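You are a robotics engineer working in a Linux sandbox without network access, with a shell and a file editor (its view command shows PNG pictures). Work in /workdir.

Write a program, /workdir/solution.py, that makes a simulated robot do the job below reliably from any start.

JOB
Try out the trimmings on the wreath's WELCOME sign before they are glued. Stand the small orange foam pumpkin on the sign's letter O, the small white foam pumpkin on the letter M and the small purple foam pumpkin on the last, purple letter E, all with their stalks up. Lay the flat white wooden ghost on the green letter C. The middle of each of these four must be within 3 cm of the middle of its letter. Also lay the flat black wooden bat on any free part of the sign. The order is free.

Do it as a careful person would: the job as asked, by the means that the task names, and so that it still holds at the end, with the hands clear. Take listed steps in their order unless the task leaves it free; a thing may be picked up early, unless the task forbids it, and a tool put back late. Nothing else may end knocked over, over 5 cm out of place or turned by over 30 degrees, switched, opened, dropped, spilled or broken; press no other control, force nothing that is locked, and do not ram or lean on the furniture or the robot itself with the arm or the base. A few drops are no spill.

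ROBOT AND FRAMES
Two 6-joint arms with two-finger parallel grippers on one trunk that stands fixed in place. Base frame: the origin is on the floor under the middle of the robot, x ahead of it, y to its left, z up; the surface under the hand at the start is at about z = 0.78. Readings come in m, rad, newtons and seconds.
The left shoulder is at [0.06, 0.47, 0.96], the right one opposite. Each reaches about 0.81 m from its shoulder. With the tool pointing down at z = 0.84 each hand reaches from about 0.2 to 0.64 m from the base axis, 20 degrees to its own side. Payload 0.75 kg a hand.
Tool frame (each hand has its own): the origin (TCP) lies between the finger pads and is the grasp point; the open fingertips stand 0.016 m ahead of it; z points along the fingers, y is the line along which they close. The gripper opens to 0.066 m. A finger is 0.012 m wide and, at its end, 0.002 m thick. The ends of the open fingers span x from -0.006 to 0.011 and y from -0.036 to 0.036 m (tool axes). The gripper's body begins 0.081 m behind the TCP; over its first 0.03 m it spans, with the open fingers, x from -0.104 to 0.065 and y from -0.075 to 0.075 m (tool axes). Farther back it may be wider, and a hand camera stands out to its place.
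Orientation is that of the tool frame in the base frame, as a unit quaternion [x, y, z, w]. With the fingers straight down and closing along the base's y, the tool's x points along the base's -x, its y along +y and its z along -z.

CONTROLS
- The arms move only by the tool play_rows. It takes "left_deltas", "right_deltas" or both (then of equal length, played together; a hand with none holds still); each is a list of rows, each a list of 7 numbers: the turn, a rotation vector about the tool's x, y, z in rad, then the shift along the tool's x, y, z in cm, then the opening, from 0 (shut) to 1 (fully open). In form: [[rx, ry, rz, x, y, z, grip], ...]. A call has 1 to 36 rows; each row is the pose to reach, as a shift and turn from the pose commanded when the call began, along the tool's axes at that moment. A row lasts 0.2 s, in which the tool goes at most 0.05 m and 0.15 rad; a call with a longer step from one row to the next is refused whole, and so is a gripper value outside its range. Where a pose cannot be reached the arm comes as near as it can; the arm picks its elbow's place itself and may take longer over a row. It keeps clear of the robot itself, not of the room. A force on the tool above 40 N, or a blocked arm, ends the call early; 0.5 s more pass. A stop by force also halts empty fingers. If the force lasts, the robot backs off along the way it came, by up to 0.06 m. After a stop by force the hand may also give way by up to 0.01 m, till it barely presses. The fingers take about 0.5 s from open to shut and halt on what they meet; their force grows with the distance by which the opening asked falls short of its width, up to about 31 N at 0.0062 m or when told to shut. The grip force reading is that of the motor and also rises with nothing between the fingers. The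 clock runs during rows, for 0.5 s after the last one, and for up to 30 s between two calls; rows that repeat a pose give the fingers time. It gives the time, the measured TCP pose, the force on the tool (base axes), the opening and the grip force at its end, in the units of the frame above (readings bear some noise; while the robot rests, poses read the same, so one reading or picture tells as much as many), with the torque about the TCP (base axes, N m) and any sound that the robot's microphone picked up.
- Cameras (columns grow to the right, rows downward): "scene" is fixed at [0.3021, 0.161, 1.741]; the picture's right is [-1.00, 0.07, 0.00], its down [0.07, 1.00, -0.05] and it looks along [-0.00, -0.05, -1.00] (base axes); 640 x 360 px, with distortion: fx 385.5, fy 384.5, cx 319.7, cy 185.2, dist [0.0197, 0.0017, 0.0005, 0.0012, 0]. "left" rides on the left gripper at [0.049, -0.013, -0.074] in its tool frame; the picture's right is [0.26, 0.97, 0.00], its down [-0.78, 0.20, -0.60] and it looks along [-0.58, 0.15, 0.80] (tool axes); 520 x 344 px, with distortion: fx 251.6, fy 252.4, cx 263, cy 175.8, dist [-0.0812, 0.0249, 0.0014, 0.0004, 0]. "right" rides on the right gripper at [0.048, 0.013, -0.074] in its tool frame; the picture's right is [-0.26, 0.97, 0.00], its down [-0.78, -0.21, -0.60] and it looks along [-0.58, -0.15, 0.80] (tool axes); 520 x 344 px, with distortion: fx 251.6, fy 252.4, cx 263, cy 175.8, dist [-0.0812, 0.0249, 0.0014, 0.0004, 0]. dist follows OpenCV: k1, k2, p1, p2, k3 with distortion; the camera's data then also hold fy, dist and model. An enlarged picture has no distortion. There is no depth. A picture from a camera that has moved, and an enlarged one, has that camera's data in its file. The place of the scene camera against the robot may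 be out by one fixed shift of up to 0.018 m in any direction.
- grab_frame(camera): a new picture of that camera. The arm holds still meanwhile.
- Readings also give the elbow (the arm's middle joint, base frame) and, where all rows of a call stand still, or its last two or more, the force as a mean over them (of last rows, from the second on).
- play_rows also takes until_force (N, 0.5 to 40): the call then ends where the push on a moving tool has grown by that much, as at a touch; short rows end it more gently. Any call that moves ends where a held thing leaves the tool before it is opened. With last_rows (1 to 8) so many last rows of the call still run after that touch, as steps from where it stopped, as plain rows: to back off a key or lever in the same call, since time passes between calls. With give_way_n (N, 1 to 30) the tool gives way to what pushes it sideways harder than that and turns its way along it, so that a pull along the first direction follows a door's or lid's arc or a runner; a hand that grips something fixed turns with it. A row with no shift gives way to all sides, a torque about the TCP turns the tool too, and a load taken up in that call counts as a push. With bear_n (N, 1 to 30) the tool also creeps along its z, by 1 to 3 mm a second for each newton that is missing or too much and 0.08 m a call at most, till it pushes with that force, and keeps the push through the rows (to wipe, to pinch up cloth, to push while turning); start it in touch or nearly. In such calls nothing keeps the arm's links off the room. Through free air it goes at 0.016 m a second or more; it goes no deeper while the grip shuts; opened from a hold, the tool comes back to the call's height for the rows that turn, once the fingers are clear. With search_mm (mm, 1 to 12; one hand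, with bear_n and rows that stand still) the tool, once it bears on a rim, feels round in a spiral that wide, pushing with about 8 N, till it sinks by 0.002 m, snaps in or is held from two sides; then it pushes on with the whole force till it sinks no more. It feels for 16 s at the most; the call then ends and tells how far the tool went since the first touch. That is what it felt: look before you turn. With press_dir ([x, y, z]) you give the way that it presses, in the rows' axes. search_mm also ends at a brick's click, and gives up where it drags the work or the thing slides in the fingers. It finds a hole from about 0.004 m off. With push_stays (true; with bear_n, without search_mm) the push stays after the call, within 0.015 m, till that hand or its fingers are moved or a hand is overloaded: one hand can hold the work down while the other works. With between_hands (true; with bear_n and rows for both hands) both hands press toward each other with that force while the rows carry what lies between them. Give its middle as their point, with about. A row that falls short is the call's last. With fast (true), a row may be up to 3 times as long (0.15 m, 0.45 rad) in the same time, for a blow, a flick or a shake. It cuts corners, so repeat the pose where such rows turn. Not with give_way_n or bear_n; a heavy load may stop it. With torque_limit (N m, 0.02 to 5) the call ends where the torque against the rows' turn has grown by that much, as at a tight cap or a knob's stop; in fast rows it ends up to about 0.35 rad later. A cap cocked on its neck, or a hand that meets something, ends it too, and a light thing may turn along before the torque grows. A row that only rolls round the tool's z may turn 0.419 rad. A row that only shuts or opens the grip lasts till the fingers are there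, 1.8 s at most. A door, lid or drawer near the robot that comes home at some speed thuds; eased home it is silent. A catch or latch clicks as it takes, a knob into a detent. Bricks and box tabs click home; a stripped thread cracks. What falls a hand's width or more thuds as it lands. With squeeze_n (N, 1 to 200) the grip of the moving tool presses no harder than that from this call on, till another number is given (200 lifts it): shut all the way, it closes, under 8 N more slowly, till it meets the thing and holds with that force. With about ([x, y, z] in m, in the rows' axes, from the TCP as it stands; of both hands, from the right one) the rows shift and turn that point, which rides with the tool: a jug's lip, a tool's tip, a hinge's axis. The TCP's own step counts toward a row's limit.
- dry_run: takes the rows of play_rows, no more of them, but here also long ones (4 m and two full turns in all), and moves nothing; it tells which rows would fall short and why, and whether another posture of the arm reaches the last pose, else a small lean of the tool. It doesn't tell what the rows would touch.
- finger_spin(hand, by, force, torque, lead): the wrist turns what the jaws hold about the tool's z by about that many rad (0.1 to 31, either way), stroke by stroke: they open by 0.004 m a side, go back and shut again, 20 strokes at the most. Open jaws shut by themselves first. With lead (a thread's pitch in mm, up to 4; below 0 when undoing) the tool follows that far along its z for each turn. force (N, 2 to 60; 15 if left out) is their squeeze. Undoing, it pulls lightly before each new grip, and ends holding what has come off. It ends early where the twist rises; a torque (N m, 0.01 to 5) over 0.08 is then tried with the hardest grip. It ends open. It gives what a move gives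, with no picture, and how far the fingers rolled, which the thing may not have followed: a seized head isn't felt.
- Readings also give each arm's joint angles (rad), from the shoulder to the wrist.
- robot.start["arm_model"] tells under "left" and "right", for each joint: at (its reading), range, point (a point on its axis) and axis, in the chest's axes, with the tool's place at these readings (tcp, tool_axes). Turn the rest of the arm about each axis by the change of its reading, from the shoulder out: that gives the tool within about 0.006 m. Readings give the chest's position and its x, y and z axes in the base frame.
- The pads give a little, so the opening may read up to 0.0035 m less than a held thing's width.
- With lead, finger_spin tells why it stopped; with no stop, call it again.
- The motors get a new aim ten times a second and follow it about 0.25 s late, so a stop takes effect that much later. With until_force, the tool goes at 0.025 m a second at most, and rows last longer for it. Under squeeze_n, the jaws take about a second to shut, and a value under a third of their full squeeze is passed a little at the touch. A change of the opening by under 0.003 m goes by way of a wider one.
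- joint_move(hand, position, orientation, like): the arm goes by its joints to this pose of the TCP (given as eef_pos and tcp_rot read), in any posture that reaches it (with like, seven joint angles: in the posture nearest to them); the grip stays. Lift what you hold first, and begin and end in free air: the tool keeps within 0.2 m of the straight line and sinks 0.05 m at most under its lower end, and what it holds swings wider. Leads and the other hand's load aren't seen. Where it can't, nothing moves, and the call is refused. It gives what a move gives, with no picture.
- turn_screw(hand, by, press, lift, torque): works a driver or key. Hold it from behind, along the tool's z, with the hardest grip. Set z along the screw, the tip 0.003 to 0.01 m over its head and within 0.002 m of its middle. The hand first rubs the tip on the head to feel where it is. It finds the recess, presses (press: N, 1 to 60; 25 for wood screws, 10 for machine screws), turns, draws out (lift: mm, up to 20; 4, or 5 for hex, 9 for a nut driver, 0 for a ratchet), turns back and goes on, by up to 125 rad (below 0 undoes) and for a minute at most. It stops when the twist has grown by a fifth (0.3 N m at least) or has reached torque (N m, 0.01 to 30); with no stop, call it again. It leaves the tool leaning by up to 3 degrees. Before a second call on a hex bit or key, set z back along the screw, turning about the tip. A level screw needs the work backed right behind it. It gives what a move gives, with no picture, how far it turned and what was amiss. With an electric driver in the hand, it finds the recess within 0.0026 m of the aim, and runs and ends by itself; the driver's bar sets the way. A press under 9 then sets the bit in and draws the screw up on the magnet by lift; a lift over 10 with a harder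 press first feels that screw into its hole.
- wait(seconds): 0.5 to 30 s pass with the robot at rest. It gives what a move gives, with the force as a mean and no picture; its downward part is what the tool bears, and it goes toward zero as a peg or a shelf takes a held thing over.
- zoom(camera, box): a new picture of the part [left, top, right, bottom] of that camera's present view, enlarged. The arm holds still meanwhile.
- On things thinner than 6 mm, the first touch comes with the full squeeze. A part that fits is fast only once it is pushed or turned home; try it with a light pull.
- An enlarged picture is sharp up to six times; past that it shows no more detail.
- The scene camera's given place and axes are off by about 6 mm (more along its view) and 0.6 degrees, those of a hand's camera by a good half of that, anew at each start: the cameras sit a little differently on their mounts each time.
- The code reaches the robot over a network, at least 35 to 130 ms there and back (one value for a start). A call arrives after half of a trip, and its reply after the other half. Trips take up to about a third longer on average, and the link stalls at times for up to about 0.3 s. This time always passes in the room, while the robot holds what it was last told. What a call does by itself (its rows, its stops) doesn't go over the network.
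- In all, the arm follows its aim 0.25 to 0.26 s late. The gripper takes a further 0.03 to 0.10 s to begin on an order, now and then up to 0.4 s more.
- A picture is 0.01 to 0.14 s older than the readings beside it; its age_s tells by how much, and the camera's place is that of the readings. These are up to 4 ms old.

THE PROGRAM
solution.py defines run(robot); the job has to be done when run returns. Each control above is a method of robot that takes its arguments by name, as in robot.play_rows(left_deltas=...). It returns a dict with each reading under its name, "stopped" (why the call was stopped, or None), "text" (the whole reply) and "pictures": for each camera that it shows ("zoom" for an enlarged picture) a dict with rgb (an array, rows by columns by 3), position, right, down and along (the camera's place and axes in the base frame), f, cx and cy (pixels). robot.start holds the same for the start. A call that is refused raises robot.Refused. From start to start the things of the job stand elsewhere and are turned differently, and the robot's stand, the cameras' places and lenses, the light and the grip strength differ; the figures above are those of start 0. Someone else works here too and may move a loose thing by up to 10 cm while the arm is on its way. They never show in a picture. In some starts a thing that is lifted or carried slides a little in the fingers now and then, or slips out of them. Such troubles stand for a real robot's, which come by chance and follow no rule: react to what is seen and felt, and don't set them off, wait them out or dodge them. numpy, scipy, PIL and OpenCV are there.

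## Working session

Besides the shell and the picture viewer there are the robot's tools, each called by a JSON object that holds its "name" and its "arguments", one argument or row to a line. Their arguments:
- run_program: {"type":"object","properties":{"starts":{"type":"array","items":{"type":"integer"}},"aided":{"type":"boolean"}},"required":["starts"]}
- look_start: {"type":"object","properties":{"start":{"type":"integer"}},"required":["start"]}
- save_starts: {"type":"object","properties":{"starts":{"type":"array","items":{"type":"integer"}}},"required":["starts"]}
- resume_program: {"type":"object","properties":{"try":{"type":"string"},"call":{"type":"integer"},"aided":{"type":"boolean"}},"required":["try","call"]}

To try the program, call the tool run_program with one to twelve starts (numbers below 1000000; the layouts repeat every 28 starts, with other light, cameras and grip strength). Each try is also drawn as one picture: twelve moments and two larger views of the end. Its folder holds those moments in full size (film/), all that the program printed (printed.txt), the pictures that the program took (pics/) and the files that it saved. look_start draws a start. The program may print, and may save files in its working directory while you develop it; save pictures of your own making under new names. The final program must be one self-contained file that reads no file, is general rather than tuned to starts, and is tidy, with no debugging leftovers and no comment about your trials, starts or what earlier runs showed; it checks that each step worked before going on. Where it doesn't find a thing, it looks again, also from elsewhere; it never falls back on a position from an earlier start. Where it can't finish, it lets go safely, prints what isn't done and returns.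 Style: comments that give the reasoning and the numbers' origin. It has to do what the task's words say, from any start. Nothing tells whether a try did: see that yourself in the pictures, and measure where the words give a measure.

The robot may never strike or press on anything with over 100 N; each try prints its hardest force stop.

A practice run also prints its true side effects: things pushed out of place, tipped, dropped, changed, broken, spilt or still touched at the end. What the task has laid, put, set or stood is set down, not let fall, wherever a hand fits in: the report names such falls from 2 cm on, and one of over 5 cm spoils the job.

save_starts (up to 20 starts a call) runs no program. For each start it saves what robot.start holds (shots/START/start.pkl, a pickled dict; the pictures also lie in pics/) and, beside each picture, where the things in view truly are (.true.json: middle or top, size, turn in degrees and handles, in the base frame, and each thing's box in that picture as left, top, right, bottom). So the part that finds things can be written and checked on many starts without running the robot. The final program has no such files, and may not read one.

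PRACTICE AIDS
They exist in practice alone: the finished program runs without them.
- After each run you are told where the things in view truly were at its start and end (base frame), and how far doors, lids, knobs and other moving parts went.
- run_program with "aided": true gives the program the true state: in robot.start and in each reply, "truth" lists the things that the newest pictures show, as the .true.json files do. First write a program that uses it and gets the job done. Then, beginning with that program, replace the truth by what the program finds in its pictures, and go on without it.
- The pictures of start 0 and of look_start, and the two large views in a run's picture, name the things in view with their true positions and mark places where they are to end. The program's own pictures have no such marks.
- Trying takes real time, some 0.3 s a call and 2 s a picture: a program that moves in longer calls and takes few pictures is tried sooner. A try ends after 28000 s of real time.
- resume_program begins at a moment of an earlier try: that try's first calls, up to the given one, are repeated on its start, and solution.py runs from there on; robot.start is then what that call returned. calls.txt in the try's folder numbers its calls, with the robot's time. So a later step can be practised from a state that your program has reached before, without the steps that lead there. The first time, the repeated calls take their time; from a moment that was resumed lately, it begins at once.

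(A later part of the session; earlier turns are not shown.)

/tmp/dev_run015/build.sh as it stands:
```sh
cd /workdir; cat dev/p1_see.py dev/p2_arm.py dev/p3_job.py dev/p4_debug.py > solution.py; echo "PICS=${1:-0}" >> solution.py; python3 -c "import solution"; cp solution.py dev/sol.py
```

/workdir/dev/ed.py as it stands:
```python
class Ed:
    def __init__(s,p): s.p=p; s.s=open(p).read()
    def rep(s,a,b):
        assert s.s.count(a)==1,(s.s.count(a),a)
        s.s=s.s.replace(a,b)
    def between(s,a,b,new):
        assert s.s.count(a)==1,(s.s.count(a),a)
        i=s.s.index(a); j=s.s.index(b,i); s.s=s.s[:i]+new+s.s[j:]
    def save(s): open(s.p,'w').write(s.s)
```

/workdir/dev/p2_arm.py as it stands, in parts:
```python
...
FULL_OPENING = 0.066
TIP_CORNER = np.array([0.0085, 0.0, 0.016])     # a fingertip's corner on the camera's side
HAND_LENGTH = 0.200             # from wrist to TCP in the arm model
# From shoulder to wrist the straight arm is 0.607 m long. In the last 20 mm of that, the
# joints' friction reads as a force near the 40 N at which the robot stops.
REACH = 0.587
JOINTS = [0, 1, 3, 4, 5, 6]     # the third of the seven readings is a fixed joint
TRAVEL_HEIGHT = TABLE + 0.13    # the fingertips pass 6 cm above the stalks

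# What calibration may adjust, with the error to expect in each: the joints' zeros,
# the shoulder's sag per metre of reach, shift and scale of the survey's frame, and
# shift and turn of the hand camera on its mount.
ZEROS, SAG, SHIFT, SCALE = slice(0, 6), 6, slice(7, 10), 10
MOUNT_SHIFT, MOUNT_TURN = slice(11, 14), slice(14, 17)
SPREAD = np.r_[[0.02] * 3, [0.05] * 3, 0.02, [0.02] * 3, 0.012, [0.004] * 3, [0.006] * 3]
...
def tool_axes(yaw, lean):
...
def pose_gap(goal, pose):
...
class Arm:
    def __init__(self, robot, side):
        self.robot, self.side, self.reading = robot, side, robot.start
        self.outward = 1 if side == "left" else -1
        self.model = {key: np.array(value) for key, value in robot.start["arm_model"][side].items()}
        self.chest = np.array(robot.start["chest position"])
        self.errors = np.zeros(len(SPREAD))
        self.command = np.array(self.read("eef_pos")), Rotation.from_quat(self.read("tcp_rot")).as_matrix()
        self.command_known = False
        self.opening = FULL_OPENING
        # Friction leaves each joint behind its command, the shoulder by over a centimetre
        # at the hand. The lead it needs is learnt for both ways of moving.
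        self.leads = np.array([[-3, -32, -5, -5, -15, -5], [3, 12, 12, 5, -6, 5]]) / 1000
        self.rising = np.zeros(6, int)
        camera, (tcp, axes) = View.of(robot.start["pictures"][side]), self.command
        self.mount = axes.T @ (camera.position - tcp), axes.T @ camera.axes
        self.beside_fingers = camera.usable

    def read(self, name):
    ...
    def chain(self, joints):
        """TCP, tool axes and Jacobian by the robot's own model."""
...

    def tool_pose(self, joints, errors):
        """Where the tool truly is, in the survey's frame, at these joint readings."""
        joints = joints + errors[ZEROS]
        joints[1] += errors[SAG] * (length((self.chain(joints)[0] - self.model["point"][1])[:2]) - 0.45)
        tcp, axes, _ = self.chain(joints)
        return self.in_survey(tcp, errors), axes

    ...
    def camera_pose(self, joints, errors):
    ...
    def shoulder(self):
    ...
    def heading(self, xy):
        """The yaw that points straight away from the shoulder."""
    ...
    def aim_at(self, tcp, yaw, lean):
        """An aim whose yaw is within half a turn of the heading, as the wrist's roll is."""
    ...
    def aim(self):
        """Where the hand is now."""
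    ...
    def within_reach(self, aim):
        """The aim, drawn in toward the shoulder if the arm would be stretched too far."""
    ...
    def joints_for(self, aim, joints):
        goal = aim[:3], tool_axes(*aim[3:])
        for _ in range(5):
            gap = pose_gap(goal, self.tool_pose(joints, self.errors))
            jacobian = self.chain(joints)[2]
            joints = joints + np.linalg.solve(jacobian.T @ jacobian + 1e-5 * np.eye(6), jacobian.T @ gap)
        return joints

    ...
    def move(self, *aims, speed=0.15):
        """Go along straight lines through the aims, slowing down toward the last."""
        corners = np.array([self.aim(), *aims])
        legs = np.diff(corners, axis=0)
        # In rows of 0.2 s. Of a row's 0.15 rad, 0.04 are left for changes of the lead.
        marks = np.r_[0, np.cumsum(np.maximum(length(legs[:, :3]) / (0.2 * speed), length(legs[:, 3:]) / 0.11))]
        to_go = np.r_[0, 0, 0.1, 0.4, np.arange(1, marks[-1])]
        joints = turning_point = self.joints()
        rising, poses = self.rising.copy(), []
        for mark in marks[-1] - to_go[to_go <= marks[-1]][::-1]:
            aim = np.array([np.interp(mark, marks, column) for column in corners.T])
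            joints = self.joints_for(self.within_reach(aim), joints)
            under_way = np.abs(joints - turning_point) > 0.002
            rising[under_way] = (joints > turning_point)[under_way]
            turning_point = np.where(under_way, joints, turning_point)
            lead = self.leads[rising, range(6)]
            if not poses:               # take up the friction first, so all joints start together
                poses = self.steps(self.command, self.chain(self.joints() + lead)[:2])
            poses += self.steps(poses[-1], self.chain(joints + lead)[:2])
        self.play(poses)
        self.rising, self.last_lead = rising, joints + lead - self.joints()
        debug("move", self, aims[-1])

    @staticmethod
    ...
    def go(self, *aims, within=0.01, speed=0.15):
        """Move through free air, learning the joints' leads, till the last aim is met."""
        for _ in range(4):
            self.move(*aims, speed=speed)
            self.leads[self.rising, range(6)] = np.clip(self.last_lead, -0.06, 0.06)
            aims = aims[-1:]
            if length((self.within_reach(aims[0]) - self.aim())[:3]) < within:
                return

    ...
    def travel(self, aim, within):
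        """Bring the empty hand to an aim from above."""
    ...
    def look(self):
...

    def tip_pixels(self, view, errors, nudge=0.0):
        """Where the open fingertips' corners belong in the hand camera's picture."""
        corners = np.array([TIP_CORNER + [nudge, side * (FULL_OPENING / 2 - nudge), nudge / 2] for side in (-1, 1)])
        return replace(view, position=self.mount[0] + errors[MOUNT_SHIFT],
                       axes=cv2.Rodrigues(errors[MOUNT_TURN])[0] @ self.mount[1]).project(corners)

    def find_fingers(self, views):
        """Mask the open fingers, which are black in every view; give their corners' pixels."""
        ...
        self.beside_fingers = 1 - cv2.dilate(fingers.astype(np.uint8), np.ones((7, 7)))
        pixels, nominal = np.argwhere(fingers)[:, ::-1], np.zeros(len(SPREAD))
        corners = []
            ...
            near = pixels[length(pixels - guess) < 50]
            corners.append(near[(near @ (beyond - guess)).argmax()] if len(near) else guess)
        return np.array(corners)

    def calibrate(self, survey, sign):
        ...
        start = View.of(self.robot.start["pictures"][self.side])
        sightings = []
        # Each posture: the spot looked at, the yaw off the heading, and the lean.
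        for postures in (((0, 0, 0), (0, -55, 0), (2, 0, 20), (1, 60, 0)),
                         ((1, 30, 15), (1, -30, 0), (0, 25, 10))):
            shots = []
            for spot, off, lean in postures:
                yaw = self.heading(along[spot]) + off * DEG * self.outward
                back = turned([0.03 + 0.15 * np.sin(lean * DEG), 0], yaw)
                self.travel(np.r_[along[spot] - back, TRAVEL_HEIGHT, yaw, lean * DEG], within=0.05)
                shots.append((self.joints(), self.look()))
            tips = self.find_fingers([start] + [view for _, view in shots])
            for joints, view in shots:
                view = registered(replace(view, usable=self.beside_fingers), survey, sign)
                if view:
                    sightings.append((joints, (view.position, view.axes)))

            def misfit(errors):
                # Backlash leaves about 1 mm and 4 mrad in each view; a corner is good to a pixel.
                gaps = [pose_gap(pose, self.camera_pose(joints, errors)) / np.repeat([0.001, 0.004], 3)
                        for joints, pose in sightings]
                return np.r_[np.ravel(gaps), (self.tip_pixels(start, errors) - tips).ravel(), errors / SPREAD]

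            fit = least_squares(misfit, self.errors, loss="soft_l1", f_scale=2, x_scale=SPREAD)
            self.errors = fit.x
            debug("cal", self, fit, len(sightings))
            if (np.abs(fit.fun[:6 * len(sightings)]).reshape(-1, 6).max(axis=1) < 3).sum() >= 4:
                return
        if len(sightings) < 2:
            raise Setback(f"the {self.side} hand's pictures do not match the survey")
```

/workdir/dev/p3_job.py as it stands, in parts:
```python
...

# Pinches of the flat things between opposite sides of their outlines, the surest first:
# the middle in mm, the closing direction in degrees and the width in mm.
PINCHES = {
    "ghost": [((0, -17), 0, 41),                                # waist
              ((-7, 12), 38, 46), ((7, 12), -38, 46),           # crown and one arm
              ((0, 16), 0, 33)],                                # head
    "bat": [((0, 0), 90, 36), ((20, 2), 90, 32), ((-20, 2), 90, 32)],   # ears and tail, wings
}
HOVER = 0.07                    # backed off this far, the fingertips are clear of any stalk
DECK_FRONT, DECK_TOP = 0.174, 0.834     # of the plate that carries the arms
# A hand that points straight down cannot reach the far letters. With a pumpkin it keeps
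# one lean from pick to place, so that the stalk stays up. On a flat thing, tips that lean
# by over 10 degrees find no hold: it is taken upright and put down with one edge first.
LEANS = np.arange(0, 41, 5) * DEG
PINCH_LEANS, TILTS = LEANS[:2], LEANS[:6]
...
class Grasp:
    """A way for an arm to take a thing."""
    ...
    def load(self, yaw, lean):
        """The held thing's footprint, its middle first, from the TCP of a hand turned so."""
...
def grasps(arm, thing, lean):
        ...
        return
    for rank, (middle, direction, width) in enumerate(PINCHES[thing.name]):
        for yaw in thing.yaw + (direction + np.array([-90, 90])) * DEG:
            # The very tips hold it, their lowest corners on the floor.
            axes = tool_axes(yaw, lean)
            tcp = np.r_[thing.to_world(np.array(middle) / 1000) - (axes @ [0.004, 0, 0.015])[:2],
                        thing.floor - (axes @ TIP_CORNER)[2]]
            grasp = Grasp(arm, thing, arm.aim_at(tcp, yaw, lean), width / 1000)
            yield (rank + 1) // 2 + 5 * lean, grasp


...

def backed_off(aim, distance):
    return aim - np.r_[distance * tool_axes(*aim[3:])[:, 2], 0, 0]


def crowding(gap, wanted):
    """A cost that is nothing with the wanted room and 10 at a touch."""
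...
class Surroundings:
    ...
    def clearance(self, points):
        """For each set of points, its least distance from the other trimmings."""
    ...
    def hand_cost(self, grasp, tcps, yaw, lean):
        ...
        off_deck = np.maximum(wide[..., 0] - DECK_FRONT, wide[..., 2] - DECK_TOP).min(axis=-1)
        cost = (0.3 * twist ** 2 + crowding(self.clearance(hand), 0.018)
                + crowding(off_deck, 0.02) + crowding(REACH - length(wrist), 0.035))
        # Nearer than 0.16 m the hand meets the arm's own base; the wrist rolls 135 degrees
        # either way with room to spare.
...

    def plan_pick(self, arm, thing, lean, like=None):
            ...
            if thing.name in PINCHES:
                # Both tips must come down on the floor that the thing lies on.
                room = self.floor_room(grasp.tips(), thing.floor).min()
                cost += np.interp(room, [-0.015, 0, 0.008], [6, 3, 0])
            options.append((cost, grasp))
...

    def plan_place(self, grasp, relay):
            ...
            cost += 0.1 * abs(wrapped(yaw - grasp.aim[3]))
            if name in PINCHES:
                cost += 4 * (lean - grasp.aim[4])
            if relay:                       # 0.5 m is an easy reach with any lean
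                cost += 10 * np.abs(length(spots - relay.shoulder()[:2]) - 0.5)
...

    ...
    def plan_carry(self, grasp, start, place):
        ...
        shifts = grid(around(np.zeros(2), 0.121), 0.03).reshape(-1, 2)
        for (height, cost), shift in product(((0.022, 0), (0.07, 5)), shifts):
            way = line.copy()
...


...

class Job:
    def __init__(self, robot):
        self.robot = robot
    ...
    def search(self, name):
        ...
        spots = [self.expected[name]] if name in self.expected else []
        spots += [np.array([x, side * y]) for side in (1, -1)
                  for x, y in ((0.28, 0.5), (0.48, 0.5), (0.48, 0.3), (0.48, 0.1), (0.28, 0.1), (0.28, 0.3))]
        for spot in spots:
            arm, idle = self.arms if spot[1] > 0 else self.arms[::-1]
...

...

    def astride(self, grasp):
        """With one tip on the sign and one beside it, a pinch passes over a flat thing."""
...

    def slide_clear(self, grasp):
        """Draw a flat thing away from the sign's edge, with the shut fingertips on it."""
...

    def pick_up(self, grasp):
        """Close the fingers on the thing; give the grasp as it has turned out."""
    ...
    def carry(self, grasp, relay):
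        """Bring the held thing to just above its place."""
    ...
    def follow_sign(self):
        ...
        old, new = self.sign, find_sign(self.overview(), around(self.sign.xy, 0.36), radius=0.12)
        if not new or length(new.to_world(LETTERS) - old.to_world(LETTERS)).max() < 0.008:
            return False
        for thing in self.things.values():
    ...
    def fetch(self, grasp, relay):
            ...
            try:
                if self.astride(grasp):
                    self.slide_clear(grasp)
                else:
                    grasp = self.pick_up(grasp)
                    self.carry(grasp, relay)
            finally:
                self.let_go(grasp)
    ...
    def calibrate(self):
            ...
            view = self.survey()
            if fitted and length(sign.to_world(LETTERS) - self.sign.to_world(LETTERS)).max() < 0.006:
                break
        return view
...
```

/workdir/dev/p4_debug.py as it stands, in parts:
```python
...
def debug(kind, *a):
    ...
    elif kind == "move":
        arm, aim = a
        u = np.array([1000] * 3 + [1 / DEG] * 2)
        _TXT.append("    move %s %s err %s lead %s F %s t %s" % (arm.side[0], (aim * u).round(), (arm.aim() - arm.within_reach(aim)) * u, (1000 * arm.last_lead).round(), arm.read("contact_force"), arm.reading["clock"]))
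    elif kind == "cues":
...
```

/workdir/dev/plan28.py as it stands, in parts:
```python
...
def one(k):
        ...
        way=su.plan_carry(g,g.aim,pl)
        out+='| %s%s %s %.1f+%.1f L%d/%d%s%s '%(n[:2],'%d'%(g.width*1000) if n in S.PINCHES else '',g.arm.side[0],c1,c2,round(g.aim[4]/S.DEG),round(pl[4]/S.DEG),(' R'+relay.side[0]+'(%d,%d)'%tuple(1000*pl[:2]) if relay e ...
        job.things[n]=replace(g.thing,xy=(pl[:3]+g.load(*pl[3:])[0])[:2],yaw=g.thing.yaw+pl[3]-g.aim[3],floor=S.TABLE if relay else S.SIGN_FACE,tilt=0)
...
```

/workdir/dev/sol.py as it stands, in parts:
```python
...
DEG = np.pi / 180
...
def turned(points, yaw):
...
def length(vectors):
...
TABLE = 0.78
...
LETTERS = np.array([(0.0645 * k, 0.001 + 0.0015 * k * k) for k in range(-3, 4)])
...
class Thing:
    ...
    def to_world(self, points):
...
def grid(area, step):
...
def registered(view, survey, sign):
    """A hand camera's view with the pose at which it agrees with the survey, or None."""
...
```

```bash
cd /workdir; sed -n 318,326p dev/p3_job.py; cat > dev/leads.py <<'E'
import re,glob,sys,pickle,numpy as np
sys.path.insert(0,'dev')
import sol as S
import matplotlib; matplotlib.use('Agg'); import matplotlib.pyplot as P
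E
python3 -c "import matplotlib" ; grep -n -B3 -A12 'MESSED' runs/017_start8/out.txt | cut -c1-200 | head -40; grep -c move runs/016_start85/out.txt; grep -E 'move|grip|nudge' runs/016_start85/out.txt | sed -n 14,70p | cut -c1-190
```

```text
    def find(self, view, name, area):
        """Look for a trimming in a view, and note where it is."""
        expected = self.expected.get(name)

        def trust(thing):
            # At the expected place a match dulled by glare or shade will do. A tilt has to
            # match clearly better than none, as a letter's stroke can pass for a stalk.
            there = expected is not None and length(thing.xy - expected) < 0.012
            return thing.score + 0.2 * there - 0.06 * (thing.tilt > 0)
108-!! ['heard: thud'] t 240.8
109-    move r [ 220. -700. 1000.  -45.    0.] err [2.7 0.4 3.5 0.7 0.6] lead [ -6.  -1. -13.   3.   3.  -1.] F [-4.0, 8.0, -3.5] t 240.8
110-  find#33 S sign [467.8  95.6] yaw -88 score 0.70/0.00 up 1 tilt 0 same 0.00
111:  MESSED 
112-  find#34 S ghost [373.6 192. ] yaw 1 score 0.94/0.35 up 1 tilt 0 same 0.00
113-  find#35 S purple pumpkin [ 384.4 -277.6] yaw -108 score 1.07/0.00 up 0 tilt 49 same 0.00
114-  find#36 S white pumpkin [ 312.8 -106.8] yaw -180 score 1.07/0.00 up 1 tilt 0 same 0.00
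115-  find#37 S orange pumpkin [304.8 -52.8] yaw -180 score 1.16/0.00 up 1 tilt 0 same 0.00
116-  find#38 S bat [367.2 266. ] yaw 90 score 0.94/0.45 up 1 tilt 0 same 0.00
117-plan ghost cost 7.2 left [374. 171. 796. -89.   0.] relay False
118-    move l [374. 171. 866. -89.   0.] err [ 0.3  2.2  0.9  0.1 -0.2] lead [ 3. -1. -1.  1. -6.  0.] F [3.8, -2.5, 6.9] t 257.8
119-  find#39 H ghost [374.4 191.2] yaw 1 score 0.89/0.00 up 1 tilt 0 same 0.00
120-    move l [375. 170. 836. -89.   0.] err [ 0.6 -0.5 -1.3 -0.1  0.1] lead [ 2. -4. -1.  3. -0.  1.] F [2.2, -1.7, 6.3] t 260.1
121-  find#40 H ghost [375.2 191.2] yaw 1 score 0.87/0.39 up 1 tilt 0 same 0.00
122-    move l [376. 170. 811. -89.   0.] err [ 0.3 -0.8  1.3 -0.1  0.2] lead [-1. -2.  1.  0. -2.  4.] F [2.7, -3.0, 6.0] t 267.0
123-    move l [376. 170. 801. -89.   0.] err [-0.2  0.3  1.   0.4 -0.1] lead [-1.  0.  1. -3. -6.  1.] F [2.5, -1.2, 9.2] t 268.8
64
    move l [ 325.  247.  836. -100.    0.] err [-1.4  0.5 -1.2 -0.4 -0.2] lead [ -2.  -6.   2.   0. -10.  -5.] F [-0.8, -0.8, 5.7] t 92.4
    move l [ 325.  248.  808. -100.    0.] err [ 0.2 -0.3  0.8  0.2  0.2] lead [-3. -1. -2.  3. -2. -7.] F [1.3, -1.4, 6.5] t 94.5
    move l [ 325.  248.  798. -100.    0.] err [ 0.4  1.3 -0.7  0.1 -0.1] lead [ 1. -3. -2.  4. -3. -2.] F [-2.4, 2.4, 6.9] t 96.3
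    nudge -1.7 at [325.  249.  797.3] ez 795.6 F [-4.7, 4.9, 8.7] T [0.14, 0.11, 0.04]
    nudge 3.3 at [325.  249.  797.3] ez 795.5 F [-2.2, 1.4, 4.1] T [-0.23, -0.38, -0.05]
  grip ghost w 41.4 f 19.6 off [1.1 1.8 1.3] F [-0.2, 0.4, 4.2] t 100.5
    move l [523.  75. 825. -40.  20.] err [ 2.5  2.8 -3.6 -0.1 -0.3] lead [  5. -10.  -4.  -1.  -8.   5.] F [-17.2, 16.1, 1.8] t 105.1
    move l [523.  75. 825. -40.  20.] err [-2.8 -0.2 -7.7 -0.1 -0.5] lead [  1. -41. -11.  -0.   6.   4.] F [14.7, -12.4, -4.2] t 106.5
    move l [523.  75. 825. -40.  20.] err [-2.3  1.  -7.9  0.1 -0.6] lead [ -5. -50. -13.   1.  -1.  -1.] F [1.9, -2.2, -7.7] t 108.1
    move l [523.  75. 825. -40.  20.] err [ 1.1  1.1  0.6  0.  -0. ] lead [ -2. -49. -11.   1.  -3.  -2.] F [10.3, -10.2, -5.6] t 109.7
  grip ghost w 41.2 f 19.3 off [ 1.1  1.1 18.6] F [10.3, -10.2, -5.6] t 109.7
    move l [524.  77. 810. -40.  20.] err [ 1.6 -0.6  3.6  0.   0.1] lead [-2. -9.  1.  2. -3. -3.] F [3.0, -2.2, 5.9] t 113.7
  grip ghost w 55.2 f 0.1 off [0. 0. 0.] F [-0.9, -0.1, 3.6] t 115.3
    move l [524.  76. 882. -40.  20.] err [ 0.5  0.5 -0.8  0.1  0.2] lead [ -1. -48. -16.   1.   4.  -1.] F [-1.0, 0.3, -8.2] t 117.7
    move l [525.  76. 930. -40.  20.] err [-0.3 -0.2 -0.2 -0.1  0.2] lead [ -1. -44. -25.  -1.  13.   0.] F [0.1, -0.1, -7.3] t 119.5
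    move l [ 220.  700. 1000.   45.    0.] err [ 2.7  0.3  6.1 -0.3  0.9] lead [ -8.  -1. -13.   3.   8.  -5.] F [-5.4, -8.9, -4.3] t 125.8
    move r [ 447. -395.  871.   10.   15.] err [2.5 1.3 4.9 0.5 0.7] lead [  5.   0.   4.  -8. -10.   8.] F [1.6, 0.4, 5.3] t 140.3
    move r [ 447. -395.  871.   10.   15.] err [-0.2  0.1 -0.9 -0.   0. ] lead [ 2. -1.  1. -1. -5. -1.] F [2.5, -0.9, 5.6] t 141.7
    move r [ 455. -394.  842.   10.   15.] err [ 1.  -0.9 -1.4  0.1  0.1] lead [ -1.  -6. -12.   8.   0.  -4.] F [-10.4, -1.7, 3.7] t 143.7
    move r [ 465. -392.  804.   10.   15.] err [ 1.1 -1.  -0.   0.   0.1] lead [  3.  -7. -10.  -7.   1.   9.] F [-11.1, -0.7, 4.6] t 146.2
  grip purple pumpkin w 48.8 f 9.7 off [3.8 0.3 0.9] F [-3.6, 0.8, 1.9] t 148.8
    move r [ 552. -135.  827.   20.   15.] err [-0.7  2.2 -2.7 -0.1  0.2] lead [  0.  -8. -19.   1.   9.  -6.] F [-17.9, -12.8, 1.6] t 153.4
  grip purple pumpkin w 48.8 f 9.9 off [-0.7  2.2 15.3] F [-17.9, -12.8, 1.6] t 153.4
    move r [ 551. -133.  815.   20.   15.] err [-1.9 -1.6 -3.4 -0.1 -0.3] lead [  2.  -6. -13.  -3.   9.  -1.] F [2.4, 0.9, 3.4] t 157.7
    nudge -3.0 at [ 548.8 -134.8  810. ] ez 808.0 F [-0.9, -1.0, 4.8] T [-0.12, 0.37, -0.05]
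    nudge -3.0 at [ 549.4 -134.3  807.9] ez 806.2 F [2.9, 2.1, 5.2] T [-0.14, 0.35, -0.05]
    nudge -3.0 at [ 550.9 -134.3  807.8] ez 805.6 F [0.9, -1.4, 7.6] T [-0.19, 0.37, -0.03]
    nudge 8.3 at [ 547.9 -135.2  808.2] ez 806.3 F [-16.4, -12.2, 1.5] T [0.04, -0.24, 0.05]
  grip purple pumpkin w 65.5 f 0.1 off [0. 0. 0.] F [9.4, 6.5, 0.7] t 164.8
    move r [ 548. -136.  877.   20.   15.] err [-1.4 -2.2 -9.   0.1 -1.2] lead [  1. -49. -15.   3.  -1.  -2.] F [-0.4, 0.0, -8.7] t 167.2
    move r [ 547. -138.  930.   20.   13.] err [ 0.1 -0.6  0.8  0.1  0.6] lead [ -0. -37. -35.   3.  19.  -1.] F [7.4, 5.7, -5.1] t 169.2
    move r [ 220. -700. 1000.  -45.    0.] err [ 2.8 -0.8  8.3  0.3  1. ] lead [ -5.   2. -16.   1.   7.  -1.] F [-4.3, 7.8, -3.3] t 175.0
    move r [ 345. -225.  867.   40.   25.] err [-0.6 -2.   2.   0.1 -0. ] lead [  7.   2.  -2. -10.  -7.  17.] F [0.4, 1.6, 6.8] t 194.0
    move r [ 359. -214.  840.   40.   25.] err [5.5 7.4 5.7 0.7 1.2] lead [  5.  -0. -13. -25.  -6.  31.] F [-7.0, -5.7, 4.2] t 196.3
    move r [ 359. -214.  840.   40.   25.] err [ 0.5  2.1  0.4 -0.1  0.4] lead [-1. -2.  0. -5. -0.  5.] F [2.1, 1.1, 4.9] t 197.9
    move r [ 371. -204.  804.   40.   25.] err [-0.9 -0.9 -0.5 -0.4 -0.3] lead [  1.  -2. -13. -15.  -6.  15.] F [-7.3, -5.6, 5.5] t 200.4
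  grip white pumpkin w 48.5 f 9.7 off [0.9 1.2 0.2] F [0.0, -0.6, 5.2] t 203.0
    move r [543. -67. 826.  70.  25.] err [-0.6 -2.7 -4.1 -0.6 -1. ] lead [  1. -10.  -7.   2.   6.  -1.] F [-6.4, -2.9, 3.1] t 207.8
    move r [543. -67. 826.  70.  25.] err [-1.2 -2.2 -7.   0.1 -0.6] lead [  2. -45.  -6.   4.   3.   2.] F [20.0, 12.8, -3.9] t 209.2
    move r [543. -67. 826.  70.  25.] err [-2.  -1.4 -5.6  0.  -0.4] lead [  3. -50. -13.   0.   6.   8.] F [9.7, 6.6, -6.7] t 210.6
    move r [543. -67. 826.  70.  25.] err [-0.6 -0.5 -2.2  0.1 -0.2] lead [  3. -53. -15.  -4.   6.   8.] F [-0.2, 0.2, -6.9] t 211.9
  grip white pumpkin w 48.5 f 9.5 off [-0.6 -0.5 15.8] F [-0.2, 0.2, -6.9] t 211.9
    move r [543. -68. 814.  70.  25.] err [-0.1  1.5  1.3  0.  -0.1] lead [ -1. -10.   0.   8.  -1.  -6.] F [0.3, -0.8, 4.8] t 216.1
    nudge -3.0 at [542.4 -66.3 812.2] ez 812.2 F [2.6, 0.9, 4.9] T [-0.25, 0.24, 0.11]
    nudge -3.0 at [541.7 -66.9 808.8] ez 808.7 F [-0.7, -1.6, 4.2] T [-0.2, 0.23, 0.1]
    nudge -3.0 at [541.3 -67.1 807. ] ez 806.8 F [-9.9, -8.0, 5.9] T [-0.27, 0.18, 0.11]
    nudge -3.0 at [541.6 -66.6 806.3] ez 806.5 F [-17.0, -11.4, 5.8] T [-0.03, -0.29, -0.03]
    nudge 7.7 at [540.  -67.  806.2] ez 806.5 F [-8.4, -6.1, 2.1] T [0.23, -0.25, -0.14]
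  grip white pumpkin w 66.0 f 0.1 off [0. 0. 0.] F [0.7, 0.8, 0.6] t 223.4
    move r [540. -67. 876.  70.  24.] err [-0.7 -1.1  1.1 -0.3 -0.1] lead [  2. -46. -23.   0.   8.   1.] F [0.4, 0.1, -8.5] t 225.8
    move r [539. -68. 930.  70.  24.] err [0.5 1.2 0.8 0.3 0.1] lead [  2. -53.  -9.  -2.  -0.   5.] F [0.0, 0.9, -7.9] t 227.6
    move r [ 220. -700. 1000.  -45.    0.] err [-0.8  1.1  1.8  0.1  0.5] lead [ -0.   2. -14.   1.   2.   2.] F [-5.7, 7.8, -5.8] t 233.8
    move l [506. 378. 866. -49.   0.] err [ 3.5  0.7  7.6 -0.1  0.2] lead [  3.  -5.   9.   2. -12.  -0.] F [2.7, 0.1, 4.5] t 253.3
    move l [506. 378. 866. -49.   0.] err [-1.2 -0.4 -1.  -0.  -0. ] lead [  3.  -5.   6.  -1. -12.   2.] F [2.8, 0.3, 5.3] t 254.7
    move l [506. 379. 836. -48.   0.] err [ 0.4 -1.1 -0.2 -0.2  0.3] lead [-2. -5.  5. -3. -7.  7.] F [2.3, -0.9, 5.6] t 256.8
    move l [506. 379. 808. -48.   0.] err [ 0.5  0.5 -0.   0.   0.2] lead [-0. -4.  2. -3. -0.  8.] F [1.9, -0.3, 5.4] t 259.0
    move l [506. 379. 798. -48.   0.] err [-0.8  0.8  0.2  0.5 -0.1] lead [ 1. -2. -1. -3. -2.  1.] F [2.5, -1.0, 7.0] t 260.8Traceback (most recent call last):
  File "<string>", line 1, in <module>
    import matplotlib
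ModuleNotFoundError: No module named 'matplotlib'
```

```bash
cd /workdir; cat > dev/leads.py <<'E'
import re,glob,sys,numpy as np
rows=[]
for r in sorted(glob.glob(sys.argv[1])):
    n=int(r.split('start')[1]); prev={}
    for l in open(r+'/out.txt'):
        m=re.match(r'\s+move (\w) \[(.*?)\] err \[(.*?)\] lead \[(.*?)\] F',l)
        if m:
            a=np.array(m[2].split(),float); lead=np.array(m[4].split(),float)
            sh=np.array([60,470 if m[1]=='l' else -470]); reach=np.hypot(*(a[:2]-sh))
            p=prev.get(m[1]); prev[m[1]]=a
            if p is not None and np.hypot(*(a-p)[:2])<8 and abs(a[2]-p[2])>20: rows.append((n,m[1]=='l',np.sign(a[2]-p[2]),reach,a[4],*lead))
rows=np.array(rows); np.set_printoptions(precision=1,suppress=True,linewidth=200)
for s in(1,-1):
  for lo in range(150,750,50):
    x=rows[(rows[:,2]==s)&(rows[:,3]>=lo)&(rows[:,3]<lo+50)]
    if len(x): print(s,lo,len(x),np.median(x[:,5:],axis=0),x[:,5:].std(axis=0))
for n in np.unique(rows[:,0]):
    print(int(n),[ (x[:,6]/x[:,3]*1000).round().tolist() for side in (1,0) for x in [rows[(rows[:,0]==n)&(rows[:,1]==side)&(rows[:,2]==1)][:8]]])
E
python3 dev/leads.py 'runs/016_*'; grep -n -E 'move|grip' runs/017_start8/out.txt | awk '{print}' | grep -E 'err \[[^]]* -1[0-9]\.' | cut -c1-200 | head
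```

```text
1 250 1 [  5. -26. -12.   1.   1.   7.] [0. 0. 0. 0. 0. 0.]
1 350 4 [ -1.  -39.  -13.5   1.    5.    0. ] [0.9 2.3 3.8 3.3 4.2 4.8]
1 400 22 [  0.  -40.5 -15.    0.    5.    0.5] [1.8 2.7 3.2 3.5 3.5 4.1]
1 450 24 [  1.  -44.  -13.    0.    3.5   0. ] [1.2 4.1 4.3 4.  3.8 5.4]
1 500 40 [  0.  -49.  -14.5  -0.5   4.5   1. ] [ 2.  10.5  6.2  2.7  4.6  3.6]
1 550 30 [  0.  -50.5 -15.    1.    2.   -1. ] [1.5 4.8 7.4 3.2 6.  3.5]
1 600 25 [  0. -52. -12.   1.   1.  -1.] [1.4 4.5 8.6 3.3 6.5 3.2]
1 650 10 [  1.5 -52.  -16.5   1.    2.    0.5] [2.1 3.7 8.7 2.9 5.7 3.8]
-1 200 4 [-4.5  4.5  1.   1.  -4.5 -1. ] [4.8 3.8 1.3 3.3 3.1 9.8]
-1 250 7 [-1.  1.  3.  0. -1.  5.] [1.7 3.2 2.2 4.4 1.7 4.7]
-1 300 20 [-2.  -2.   3.   1.  -5.5 -3. ] [2.  3.2 3.8 3.4 3.6 5.2]
-1 350 29 [-1. -2.  2.  0. -5.  0.] [2.9 2.  3.6 3.3 4.1 5.3]
-1 400 19 [-1. -5.  1.  1. -4. -5.] [2.4 2.  4.1 2.7 2.8 6.9]
-1 450 17 [ 0. -4.  2.  0. -4.  0.] [2.5 3.7 4.7 3.1 3.2 5.7]
-1 500 21 [ 0. -4.  0.  2. -4.  1.] [2.2 1.8 3.3 2.  3.1 3.3]
-1 550 8 [-1.  -8.  -2.5  2.  -9.5 -4. ] [1.7 3.1 7.1 2.5 5.7 2.5]
73 [[26.0, -85.0, -85.0, -100.0, -100.0, -90.0, -82.0, -94.0], [-94.0, -97.0, -94.0, -86.0]]
85 [[-79.0, -72.0, -86.0, -88.0, -73.0, -83.0], [-83.0, -63.0, -73.0, -85.0]]
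87 [[-105.0, -82.0, -104.0, -117.0, -97.0, -95.0, -102.0, -92.0], [-93.0, -105.0, -96.0, -92.0]]
93 [[-89.0, -94.0, -88.0, -90.0, -83.0, -100.0, -83.0, -97.0], [-101.0, -95.0, -104.0, -99.0]]
98 [[-96.0, -96.0, -104.0, -101.0, -95.0, -91.0, -95.0, -95.0], [-86.0, -82.0, -90.0, -90.0]]
99 [[-95.0, -93.0, -87.0, -100.0, -100.0, -93.0, -93.0, -95.0], [-98.0, -94.0, -97.0, -110.0]]
100 [[-87.0, -92.0, -87.0, -80.0, -102.0, -88.0], [-87.0, -83.0, -102.0, -84.0]]
105 [[-91.0, -86.0, -94.0, -80.0, -99.0, -94.0], [-94.0, -87.0, -104.0, -104.0]]
108 [[-89.0, -84.0, -77.0, -85.0, -98.0, -90.0, -81.0, -81.0], [-91.0, -92.0, -86.0]]
109 [[-93.0, -82.0, -83.0, -83.0, -95.0, -93.0, -76.0, -78.0], [-79.0, -80.0]]
110 [[-93.0, -93.0, -88.0, -84.0, -76.0, -78.0, -93.0, -84.0], [-77.0, -80.0]]
111 [[-84.0, -86.0, -90.0, -84.0, -86.0, -90.0, -94.0, -90.0], [-95.0, -91.0, -100.0, -92.0]]
16:    move r [452. -95. 910.  44.   0.] err [ -1.4   0.1 -12.    0.1  -1. ] lead [ 3. -7.  6. -0. -7. -3.] F [4.5, 3.7, 5.6] t 50.1
216:    move r [291.  20. 826.  70.   0.] err [ -5.2  -3.4 -16.3   0.4  -1.6] lead [  1. -27. -25.  -1.  14.   1.] F [-5.0, -10.6, -4.0] t 488.3
218:    move r [291.  20. 826.  70.   0.] err [ -1.2  -3.  -12.5  -0.2  -1.5] lead [  1. -44.   8.   1.  -8.   2.] F [10.3, 17.8, -1.9] t 491.5
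```

```bash
cd /workdir; cp -r dev dev_bak_017; python3 - <<'E'
import sys; sys.path.insert(0,'dev')
from ed import Ed
e=Ed('dev/p2_arm.py')
e.rep('''# From shoulder to wrist the straight arm is 0.607 m long. In the last 20 mm of that, the
# joints' friction reads as a force near the 40 N at which the robot stops.
REACH = 0.587
''','''ARM_LENGTH = 0.607              # from shoulder to wrist, with the elbow halfway
# In the last 20 mm of a stretch, the joints' friction reads as a force near the 40 N at
# which the robot stops.
REACH = ARM_LENGTH - 0.020
''')
e.rep('''TRAVEL_HEIGHT = TABLE + 0.13    # the fingertips pass 6 cm above the stalks
''','''TRAVEL_HEIGHT = TABLE + 0.13    # the fingertips pass 6 cm above the stalks

# Friction leaves each joint behind its command. These are the measured gaps, for a falling
# and for a rising angle. The shoulder's grow with its load, and are per metre of reach.
LEADS = np.array([[-3, -91, -14, -3, -5, -3], [3, -8, 2, 3, 4, 3]]) / 1000
''')
e.between('''        self.model = {key''','''        camera, (tcp''','''        model = robot.start["arm_model"][side]
        self.model = {key: np.array(value) for key, value in model.items()}
        self.chest = np.array(robot.start["chest position"])
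        self.errors = np.zeros(len(SPREAD))
        self.command = (np.array(self.read("eef_pos")),
                        Rotation.from_quat(self.read("tcp_rot")).as_matrix())
        self.command_known = False
        self.opening = FULL_OPENING
        self.rising = np.zeros(6, int)          # which way each joint has last moved
        self.trims = np.zeros_like(LEADS)       # what this arm needs beyond the usual leads
''')
e.rep('''    def tool_pose(self, joints, errors):''','''    def overhang(self, joints):
        """The level distance from shoulder to TCP, with which the shoulder's load grows."""
        return length((self.chain(joints)[0] - self.model["point"][1])[:2])

    def tool_pose(self, joints, errors):''')
e.rep('''(length((self.chain(joints)[0] - self.model["point"][1])[:2]) - 0.45)''','''(self.overhang(joints) - 0.45)''')
e.rep('''            joints = joints + np.linalg.solve(jacobian.T @ jacobian + 1e-5 * np.eye(6), jacobian.T @ gap)
''','''            damped = jacobian.T @ jacobian + 1e-5 * np.eye(6)
            joints = joints + np.linalg.solve(damped, jacobian.T @ gap)
''')
e.rep('''        """Go along straight lines through the aims, slowing down toward the last."""
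''','''        """Go along straight lines through the aims, slowing down toward the last; give the
        angles by which the joints fall short."""
''')
e.rep('''        marks = np.r_[0, np.cumsum(np.maximum(length(legs[:, :3]) / (0.2 * speed), length(legs[:, 3:]) / 0.11))]
''','''        rows = np.maximum(length(legs[:, :3]) / (0.2 * speed), length(legs[:, 3:]) / 0.11)
        marks = np.r_[0, np.cumsum(rows)]
''')
e.rep('''            lead = self.leads[rising, range(6)]
''','''            leads = LEADS * [1, self.overhang(joints), 1, 1, 1, 1] + self.trims
            lead = leads[rising, range(6)]
''')
e.rep('''        self.rising, self.last_lead = rising, joints + lead - self.joints()
        debug("move", self, aims[-1])
''','''        self.rising = rising
        debug("move", self, aims[-1], joints + lead - self.joints())
        return joints - self.joints()
''')
e.rep('''        """Move through free air, learning the joints' leads, till the last aim is met."""
        for _ in range(4):
            self.move(*aims, speed=speed)
            self.leads[self.rising, range(6)] = np.clip(self.last_lead, -0.06, 0.06)
''','''        """Move through free air, trimming the joints' leads, till the last aim is met."""
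        for _ in range(4):
            short = self.move(*aims, speed=speed)
            # Part of each shortfall is chance, so only part of it is taken over.
            self.trims[self.rising, range(6)] += 0.6 * short
            self.trims = np.clip(self.trims, -0.015, 0.015)
''')
e.rep('''        corners = np.array([TIP_CORNER + [nudge, side * (FULL_OPENING / 2 - nudge), nudge / 2] for side in (-1, 1)])
''','''        corners = TIP_CORNER + [[beyond, side * (FULL_OPENING / 2 - beyond), beyond / 2]
                                for side in (-1, 1)]
''')
e.rep('''errors, nudge=0.0):
        """Where the open fingertips' corners belong in the hand camera's picture."""''','''errors, beyond=0.0):
        """Where the open fingertips' corners, or points just beyond, belong in the picture."""''')
e.between('''        pixels, nominal = np.argwhere''','''        return np.array(corners)''','''        pixels, corners = np.argwhere(fingers)[:, ::-1], []
        guesses = [self.tip_pixels(views[0], 0 * SPREAD, beyond) for beyond in (0, 0.001)]
        for guess, outside in zip(*guesses):
            near = pixels[length(pixels - guess) < 50]
            corners.append(near[(near @ (outside - guess)).argmax()] if len(near) else guess)
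''')
e.between('''        sightings = []
''','''        if len(sightings) < 2:''','''        sightings = []

        def misfit(errors, tips):
            # Backlash leaves about 1 mm and 4 mrad in each view; a corner is good to a pixel.
            gaps = [pose_gap(pose, self.camera_pose(joints, errors)) / np.repeat([0.001, 0.004], 3)
                    for joints, pose in sightings]
            return np.r_[np.ravel(gaps), np.ravel(self.tip_pixels(start, errors) - tips),
                         errors / SPREAD]

        # Each posture: the spot looked at, the yaw off the heading, and the lean. The second
        # set is needed only if fewer than four views agree.
        for postures in (((0, 0, 0), (0, -55, 0), (2, 0, 20), (1, 60, 0)),
                         ((1, 30, 15), (1, -30, 0), (0, 25, 10))):
            shots = []
            for spot, off, lean in postures:
                yaw = self.heading(along[spot]) + off * DEG * self.outward
                back = turned([0.03 + 0.15 * np.sin(lean * DEG), 0], yaw)
                self.travel(np.r_[along[spot] - back, TRAVEL_HEIGHT, yaw, lean * DEG], within=0.05)
                shots.append((self.joints(), self.look()))
            tips = self.find_fingers([start] + [view for _, view in shots])
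            for joints, view in shots:
                view = registered(replace(view, usable=self.beside_fingers), survey, sign)
                if view:
                    sightings.append((joints, (view.position, view.axes)))
            fit = least_squares(misfit, self.errors, loss="soft_l1", f_scale=2, x_scale=SPREAD,
                                args=(tips,))
            self.errors = fit.x
            debug("cal", self, fit, len(sightings))
            if (np.abs(fit.fun[:6 * len(sightings)]).reshape(-1, 6).max(axis=1) < 3).sum() >= 4:
                return
''')
e.save()

e=Ed('dev/p4_debug.py')
e.rep("        arm, aim = a\n        u =","        arm, aim, lead = a\n        u =")
e.rep('''F %s t %s" % (arm.side[0], (aim * u).round(), (arm.aim() - arm.within_reach(aim)) * u, (1000 * arm.last_lead).round(), arm.read("contact_force"), arm.reading["clock"]))''','''F %s t %s dir %s wp %.0f" % (arm.side[0], (aim * u).round(), (arm.aim() - arm.within_reach(aim)) * u, (1000 * lead).round(), arm.read("contact_force"), arm.reading["clock"], arm.rising, arm.joints()[4] / DEG))''')
e.save()

e=Ed('dev/p3_job.py')
e.between('''# Pinches of the flat things between''','''HOVER = 0.07''','''# Pinches of the flat things between opposite sides of their outlines, the surest first:
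# the middle in mm, the closing direction in degrees and the width in mm. Each has its mirror
# image too. Those at the ends serve where a thing lies against the edge of the sign.
PINCHES = {
    "ghost": [((0, -17), 0, 41),        # waist
              ((7, 12), -38, 46),       # crown and arm
              ((0, 16), 0, 33),         # head
              ((24, -12), 85, 39)],     # arm and hem
    "bat": [((0, 0), 90, 36),           # ears and tail
            ((20, 2), 90, 32),          # root, middle and tip of a wing
            ((30, 4), 90, 24),
            ((31, -5), 42, 27)],
}
''')
e.rep('''    for rank, (middle, direction, width) in enumerate(PINCHES[thing.name]):
        for yaw in thing.yaw + (direction + np.array([-90, 90])) * DEG:
            # The very tips hold it, their lowest corners on the floor.
            axes = tool_axes(yaw, lean)
            tcp = np.r_[thing.to_world(np.array(middle) / 1000) - (axes @ [0.004, 0, 0.015])[:2],
                        thing.floor - (axes @ TIP_CORNER)[2]]
            grasp = Grasp(arm, thing, arm.aim_at(tcp, yaw, lean), width / 1000)
            yield (rank + 1) // 2 + 5 * lean, grasp
''','''    for rank, ((x, y), direction, width) in enumerate(PINCHES[thing.name]):
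        for side, quarter in product((1, -1), (-90, 90)):
            yaw = thing.yaw + (side * direction + quarter) * DEG
            axes, middle = tool_axes(yaw, lean), thing.to_world([side * x / 1000, y / 1000])
            # The very tips hold it, their lowest corners on the floor.
            tcp = np.r_[middle - (axes @ [0.004, 0, 0.015])[:2],
                        thing.floor - (axes @ TIP_CORNER)[2]]
            yield rank + 5 * lean, Grasp(arm, thing, arm.aim_at(tcp, yaw, lean), width / 1000)
''')
e.rep('''        cost = (0.3 * twist ** 2 + crowding(self.clearance(hand), 0.018)
                + crowding(off_deck, 0.02) + crowding(REACH - length(wrist), 0.035))
''','''        bend = wrist_bend(wrist - [0, 0, HOVER / 2], twist, lean)
        cost = (0.3 * twist ** 2 + crowding(self.clearance(hand), 0.018) + crowding(off_deck, 0.02)
                + crowding(REACH - length(wrist), 0.035) + crowding(bend, 15 * DEG))
''')
e.rep('''def backed_off(aim, distance):''','''def wrist_bend(wrist, twist, lean):
    """The least angle between forearm and hand as the hand comes to lean, for wrists at these
    places from the shoulder. Where the two line up, the wrist's rolls spin out of control."""
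    stretch = length(wrist)
    forearm = np.arcsin(np.minimum(stretch / ARM_LENGTH, 1)) + np.arcsin(wrist[:, 2] / stretch)
    nearest = np.clip(forearm * np.cos(twist), 0, lean)
    return np.hypot(forearm - nearest * np.cos(twist), nearest * np.sin(twist))


def backed_off(aim, distance):''')
e.rep('''                # Both tips must come down on the floor that the thing lies on.
''','''                # With one tip on the sign and one beside it, a pinch passes over the thing.
''')
e.rep("[-0.015, 0, 0.008], [6, 3, 0]","[-0.015, 0, 0.006], [8, 6, 0]")
e.rep('''            if name in PINCHES:
                cost += 4 * (lean - grasp.aim[4])
''','''            # What is let go with one edge down must not drop far with its middle.
            cost += crowding(0.025 - (load[0, 2] - load[:, 2].min()), 0.021)
''')
e.rep("((0.022, 0), (0.07, 5))","((0.03, 0), (0.075, 5))")
e.between('''    def astride(self''','''    def pick_up(self''','')
e.rep('''                if self.astride(grasp):
                    self.slide_clear(grasp)
                else:
                    grasp = self.pick_up(grasp)
                    self.carry(grasp, relay)
''','''                grasp = self.pick_up(grasp)
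                self.carry(grasp, relay)
''')
e.rep('''        spots += [np.array([x, side * y]) for side in (1, -1)
                  for x, y in ((0.28, 0.5), (0.48, 0.5), (0.48, 0.3), (0.48, 0.1), (0.28, 0.1), (0.28, 0.3))]
''','''        spots += list(grid([(0.28, -0.5), (0.5, 0.6)], 0.2).reshape(-1, 2))
''')
e.rep('''            if fitted and length(sign.to_world(LETTERS) - self.sign.to_world(LETTERS)).max() < 0.006:
''','''            if fitted and not has_moved(sign, self.sign):
''')
e.rep('''        if not new or length(new.to_world(LETTERS) - old.to_world(LETTERS)).max() < 0.008:
''','''        if not (new and has_moved(old, new)):
''')
e.rep('''class Job:
''','''def has_moved(old, new):
    """Two sightings of a sign at rest put its letters within 3 mm of each other."""
    return length(new.to_world(LETTERS) - old.to_world(LETTERS)).max() > 0.007


class Job:
''')
e.save()
E
bash dev/build.sh; awk 'length>100{print FILENAME": "FNR": "length}' dev/p[123]_*.py; python3 -c "
import pickle;s=pickle.load(open('shots/0/start.pkl','rb'));print(s['arm_model']['left']['range'],s['arm_model']['left']['point'])"; sed -i 's/way\[1\]\[2\]>0.855/way[1][2]>0.862/' dev/plan28.py; OMP_NUM_THREADS=1 python3 dev/plan28.py
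```

```text
dev/p3_job.py: 351: 130
[[-3.05433, 3.05433], [-1.81514, 1.22173], [0.0, 0.0], [0.03491, 3.10669], [-3.05433, 3.05433], [-1.8326, 2.19911], [-3.05433, 3.05433]] [[0.06, 0.47, -0.048], [0.06, 0.47, 0.0], [0.06, 0.47, 0.0], [0.162, 0.3766, 0.2728], [0.3071, 0.2436, 0.2371], [0.3796, 0.1771, 0.2193], [0.3788, 0.1781, 0.1145]]
 0 n5 | gh41 l 0.3+0.1 L0/10 | pu r 0.0+0.0 L5/5 | wh r 0.0+0.2 L15/15 | or l 0.0+0.9 L25/25 | ba36 l 0.2+0.0 L0/5  4s
 1 n5 | gh39 l 3.5+1.5 L5/30 | pu r 0.0+0.0 L15/15 | wh r 0.0+2.4 L25/25 | or l 0.0+2.3 L35/35 | ba36 l 0.1+0.0 L0/5  16s
 2 n5 | gh41 l 0.5+0.1 L0/0 | pu r 0.0+1.7 L0/0 Rl(346,-37) | pu l 0.1+0.1 L15/15 | wh l 0.2+0.2 L20/20 | or l 0.0+0.2 L0/0 | ba36 l 1.2+0.4 L5/15  9s
 3 n5 | gh41 l 0.2+0.1 L0/0 | pu r 0.0+0.2 L0/0 Rl(276,22) | pu l 0.0+0.0 L0/0 | wh r 0.2+0.2 L0/0 Rl(276,22) | wh l 0.0+0.1 L0/0 | or l 0.3+0.6 L0/0 | ba36 l 0.1+0.4 L0/10  11s
 4 n5 | gh41 l 0.0+0.0 L0/0 | pu r 0.0+1.1 L0/0 Rl(275,-57) | pu l 0.0+0.1 L10/10 | wh l 0.2+0.1 L0/0 | or l 0.0+0.3 L0/0 | ba36 l 0.0+0.1 L0/5  9s
 5 n5 | gh41 l 0.6+0.6 L5/20 | pu r 0.0+0.0 L0/0 | wh r 0.0+0.2 L10/10 | or r 0.0+1.3 L25/25 | ba36 l 0.3+0.1 L0/0  8s
 6 n5 | gh41 l 0.1+0.0 L0/0 | pu r 0.0+0.1 L10/10 | wh r 0.0+1.0 L25/25 | or l 0.0+0.1 L20/20 | ba36 l 0.5+0.1 L0/0  4s
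 7 n5 | gh41 l 0.1+0.1 L0/0 | pu r 0.0+0.0 L10/10 | wh l 0.0+0.0 L25/25 | or l 0.0+0.1 L10/10 | ba36 l 0.3+0.1 L0/0  4s
 8 n5 | gh41 l 0.2+0.3 L0/10 | pu r 0.0+0.0 L10/10 | wh r 0.0+0.3 L20/20 | or l 0.0+0.6 L25/25 | ba36 l 0.2+0.1 L0/0  4s
 9 n5 | gh41 l 0.3+0.2 L0/10 | pu r 0.0+1.0 L0/0 Rl(276,-77) | pu l 0.0+0.1 L15/15 | wh r 0.0+0.9 L0/0 Rl(276,-77) | wh l 0.0+0.1 L15/15 | or l 0.0+0.7 L0/0 | ba36 l 0.3+0.1 L0/0 Rr(275,-23) | ba36 r 0.1+0.1 L0/0  23s
10 n5 | gh41 l 0.6+0.5 L5/20 | pu r 0.0+0.0 L0/0 | wh r 0.0+0.1 L5/5 | or r 0.0+0.5 L20/20 | ba36 l 0.5+0.1 L0/0  4s
11 n5 | gh41 l 0.3+0.2 L0/10 | pu r 0.0+0.1 L10/10 | wh r 0.0+0.9 L25/25 | or l 0.0+0.1 L20/20 | ba36 l 0.1+0.1 L0/0  4s
12 n5 | gh41 l 0.8+0.5 L5/20 | pu r 0.0+0.0 L0/0 | wh r 0.0+0.1 L5/5 | or r 0.0+0.6 L20/20 | ba36 l 0.2+0.1 L0/0  4s
13 n5 | gh41 l 0.2+0.5 L0/15 | pu r 0.0+0.0 L5/5 | wh r 0.0+0.2 L20/20 | or l 0.0+0.2 L25/25 | ba36 l 0.3+0.0 L0/0  4s
14 n5 | gh46 l 3.5+0.0 L0/0 | pu r 0.0+0.7 L20/20 Rl(275,101) | pu l 0.0+0.0 L0/0 | wh r 0.4+0.9 L0/0 Rl(275,-57) | wh l 0.0+0.1 L10/10 | or l 0.2+0.1 L0/0 | ba36 l 0.4+0.7 L5/15  22s
15 n5 | gh41 l 0.1+0.1 L0/10 | pu r 0.0+0.2 L5/5 Rl(296,42) | pu l 0.1+0.1 L0/0 | wh r 0.0+0.1 L5/5 Rl(296,42) | wh l 0.1+0.1 L0/0 | or l 0.1+0.5 L0/0 | ba36 l 0.4+2.3 L0/15  19s
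16 n5 | gh41 l 0.6+1.8 L5/25 | pu r 0.0+0.0 L15/15 | wh r 0.0+2.5 L25/25 | or l 0.1+1.9 L35/35 | ba36 l 0.7+0.2 L0/0  18s
17 n5 | gh39 l 3.7+0.8 L5/25 | pu r 0.0+0.4 L20/20 Rl(326,81) | pu l 0.0+0.0 L0/0 | wh r 0.0+0.3 L20/20 Rl(326,81) | wh l 0.0+0.0 L0/0 | or l 0.0+0.5 L5/5 | ba36 l 0.3+0.4 L0/5 Rr(305,-22) | ba36 r 0.1+0.1 L0/5  28s
18 n5 | gh41 l 0.2+0.6 L0/15 | pu r 0.0+0.0 L5/5 | wh r 0.0+0.4 L15/15 | or l 0.0+0.9 L25/25 | ba36 l 0.0+0.0 L0/0  5s
19 n5 | gh46 l 1.4+0.2 L0/10 | pu r 0.0+0.0 L0/0 | wh r 0.0+0.1 L10/10 | or l 0.0+0.0 L20/20 | ba36 l 0.7+0.2 L0/0  4s
20 n5 | gh41 l 0.1+0.1 L0/10 | pu r 0.0+0.0 L5/5 | wh r 0.0+0.2 L15/15 | or l 0.0+0.9 L25/25 | ba36 l 8.2+0.1 L0/5  9s
21 n5 | gh46 l 1.5+0.6 L0/10 | pu r 0.0+0.0 L5/5 | wh r 0.1+0.3 L10/10 | or l 0.0+0.0 L25/25 | ba36 l 0.1+0.1 L0/0  8s
22 n5 | gh46 l 1.1+0.0 L0/0 | pu r 0.0+0.0 L20/20 | wh l 0.4+0.2 L0/0 | or l 0.0+0.1 L0/0 | ba36 l 0.6+0.1 L0/0  4s
23 n5 | gh41 l 0.3+0.5 L0/15 | pu r 0.0+0.7 L0/0 Rl(326,-17) | pu l 0.0+0.0 L5/5 | wh l 0.3+0.2 L25/25 | or l 0.0+0.3 L0/0 | ba36 l 0.0+0.3 L0/5 Rr(305,-22) | ba36 r 0.1+0.1 L0/5  19s
24 n5 | gh41 l 0.1+0.5 L0/15 | pu r 0.0+1.5 L0/0 Rl(326,-117) | pu l 1.9+0.1 L25/25 | wh l 0.0+0.1 L5/5 | or l 0.0+0.1 L0/0 | ba36 l 0.4+1.7 L5/20  21s
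25 n5 | gh41 l 0.3+0.1 L0/5 | pu r 0.1+0.0 L30/30 | wh l 0.0+0.6 L35/35 | or l 0.0+0.6 L20/20 | ba36 l 0.0+0.1 L0/0  12s
26 n5 | gh41 l 0.2+0.1 L0/0 | pu r 0.0+0.7 L10/10 Rl(356,21) | pu l 0.0+0.1 L20/20 | wh l 0.0+0.0 L30/30 | or l 0.0+0.2 L0/0 | ba36 l 0.0+0.0 L0/0  12s
27 n5 | gh41 l 0.3+0.2 L0/10 | pu r 0.0+0.8 L0/0 Rl(306,-17) | pu l 0.2+0.1 L0/0 | wh r 0.0+0.8 L0/0 Rl(306,-17) | wh l 0.2+0.1 L0/0 | or l 0.0+0.1 L0/0 | ba36 l 1.1+0.5 L5/15  14s
```

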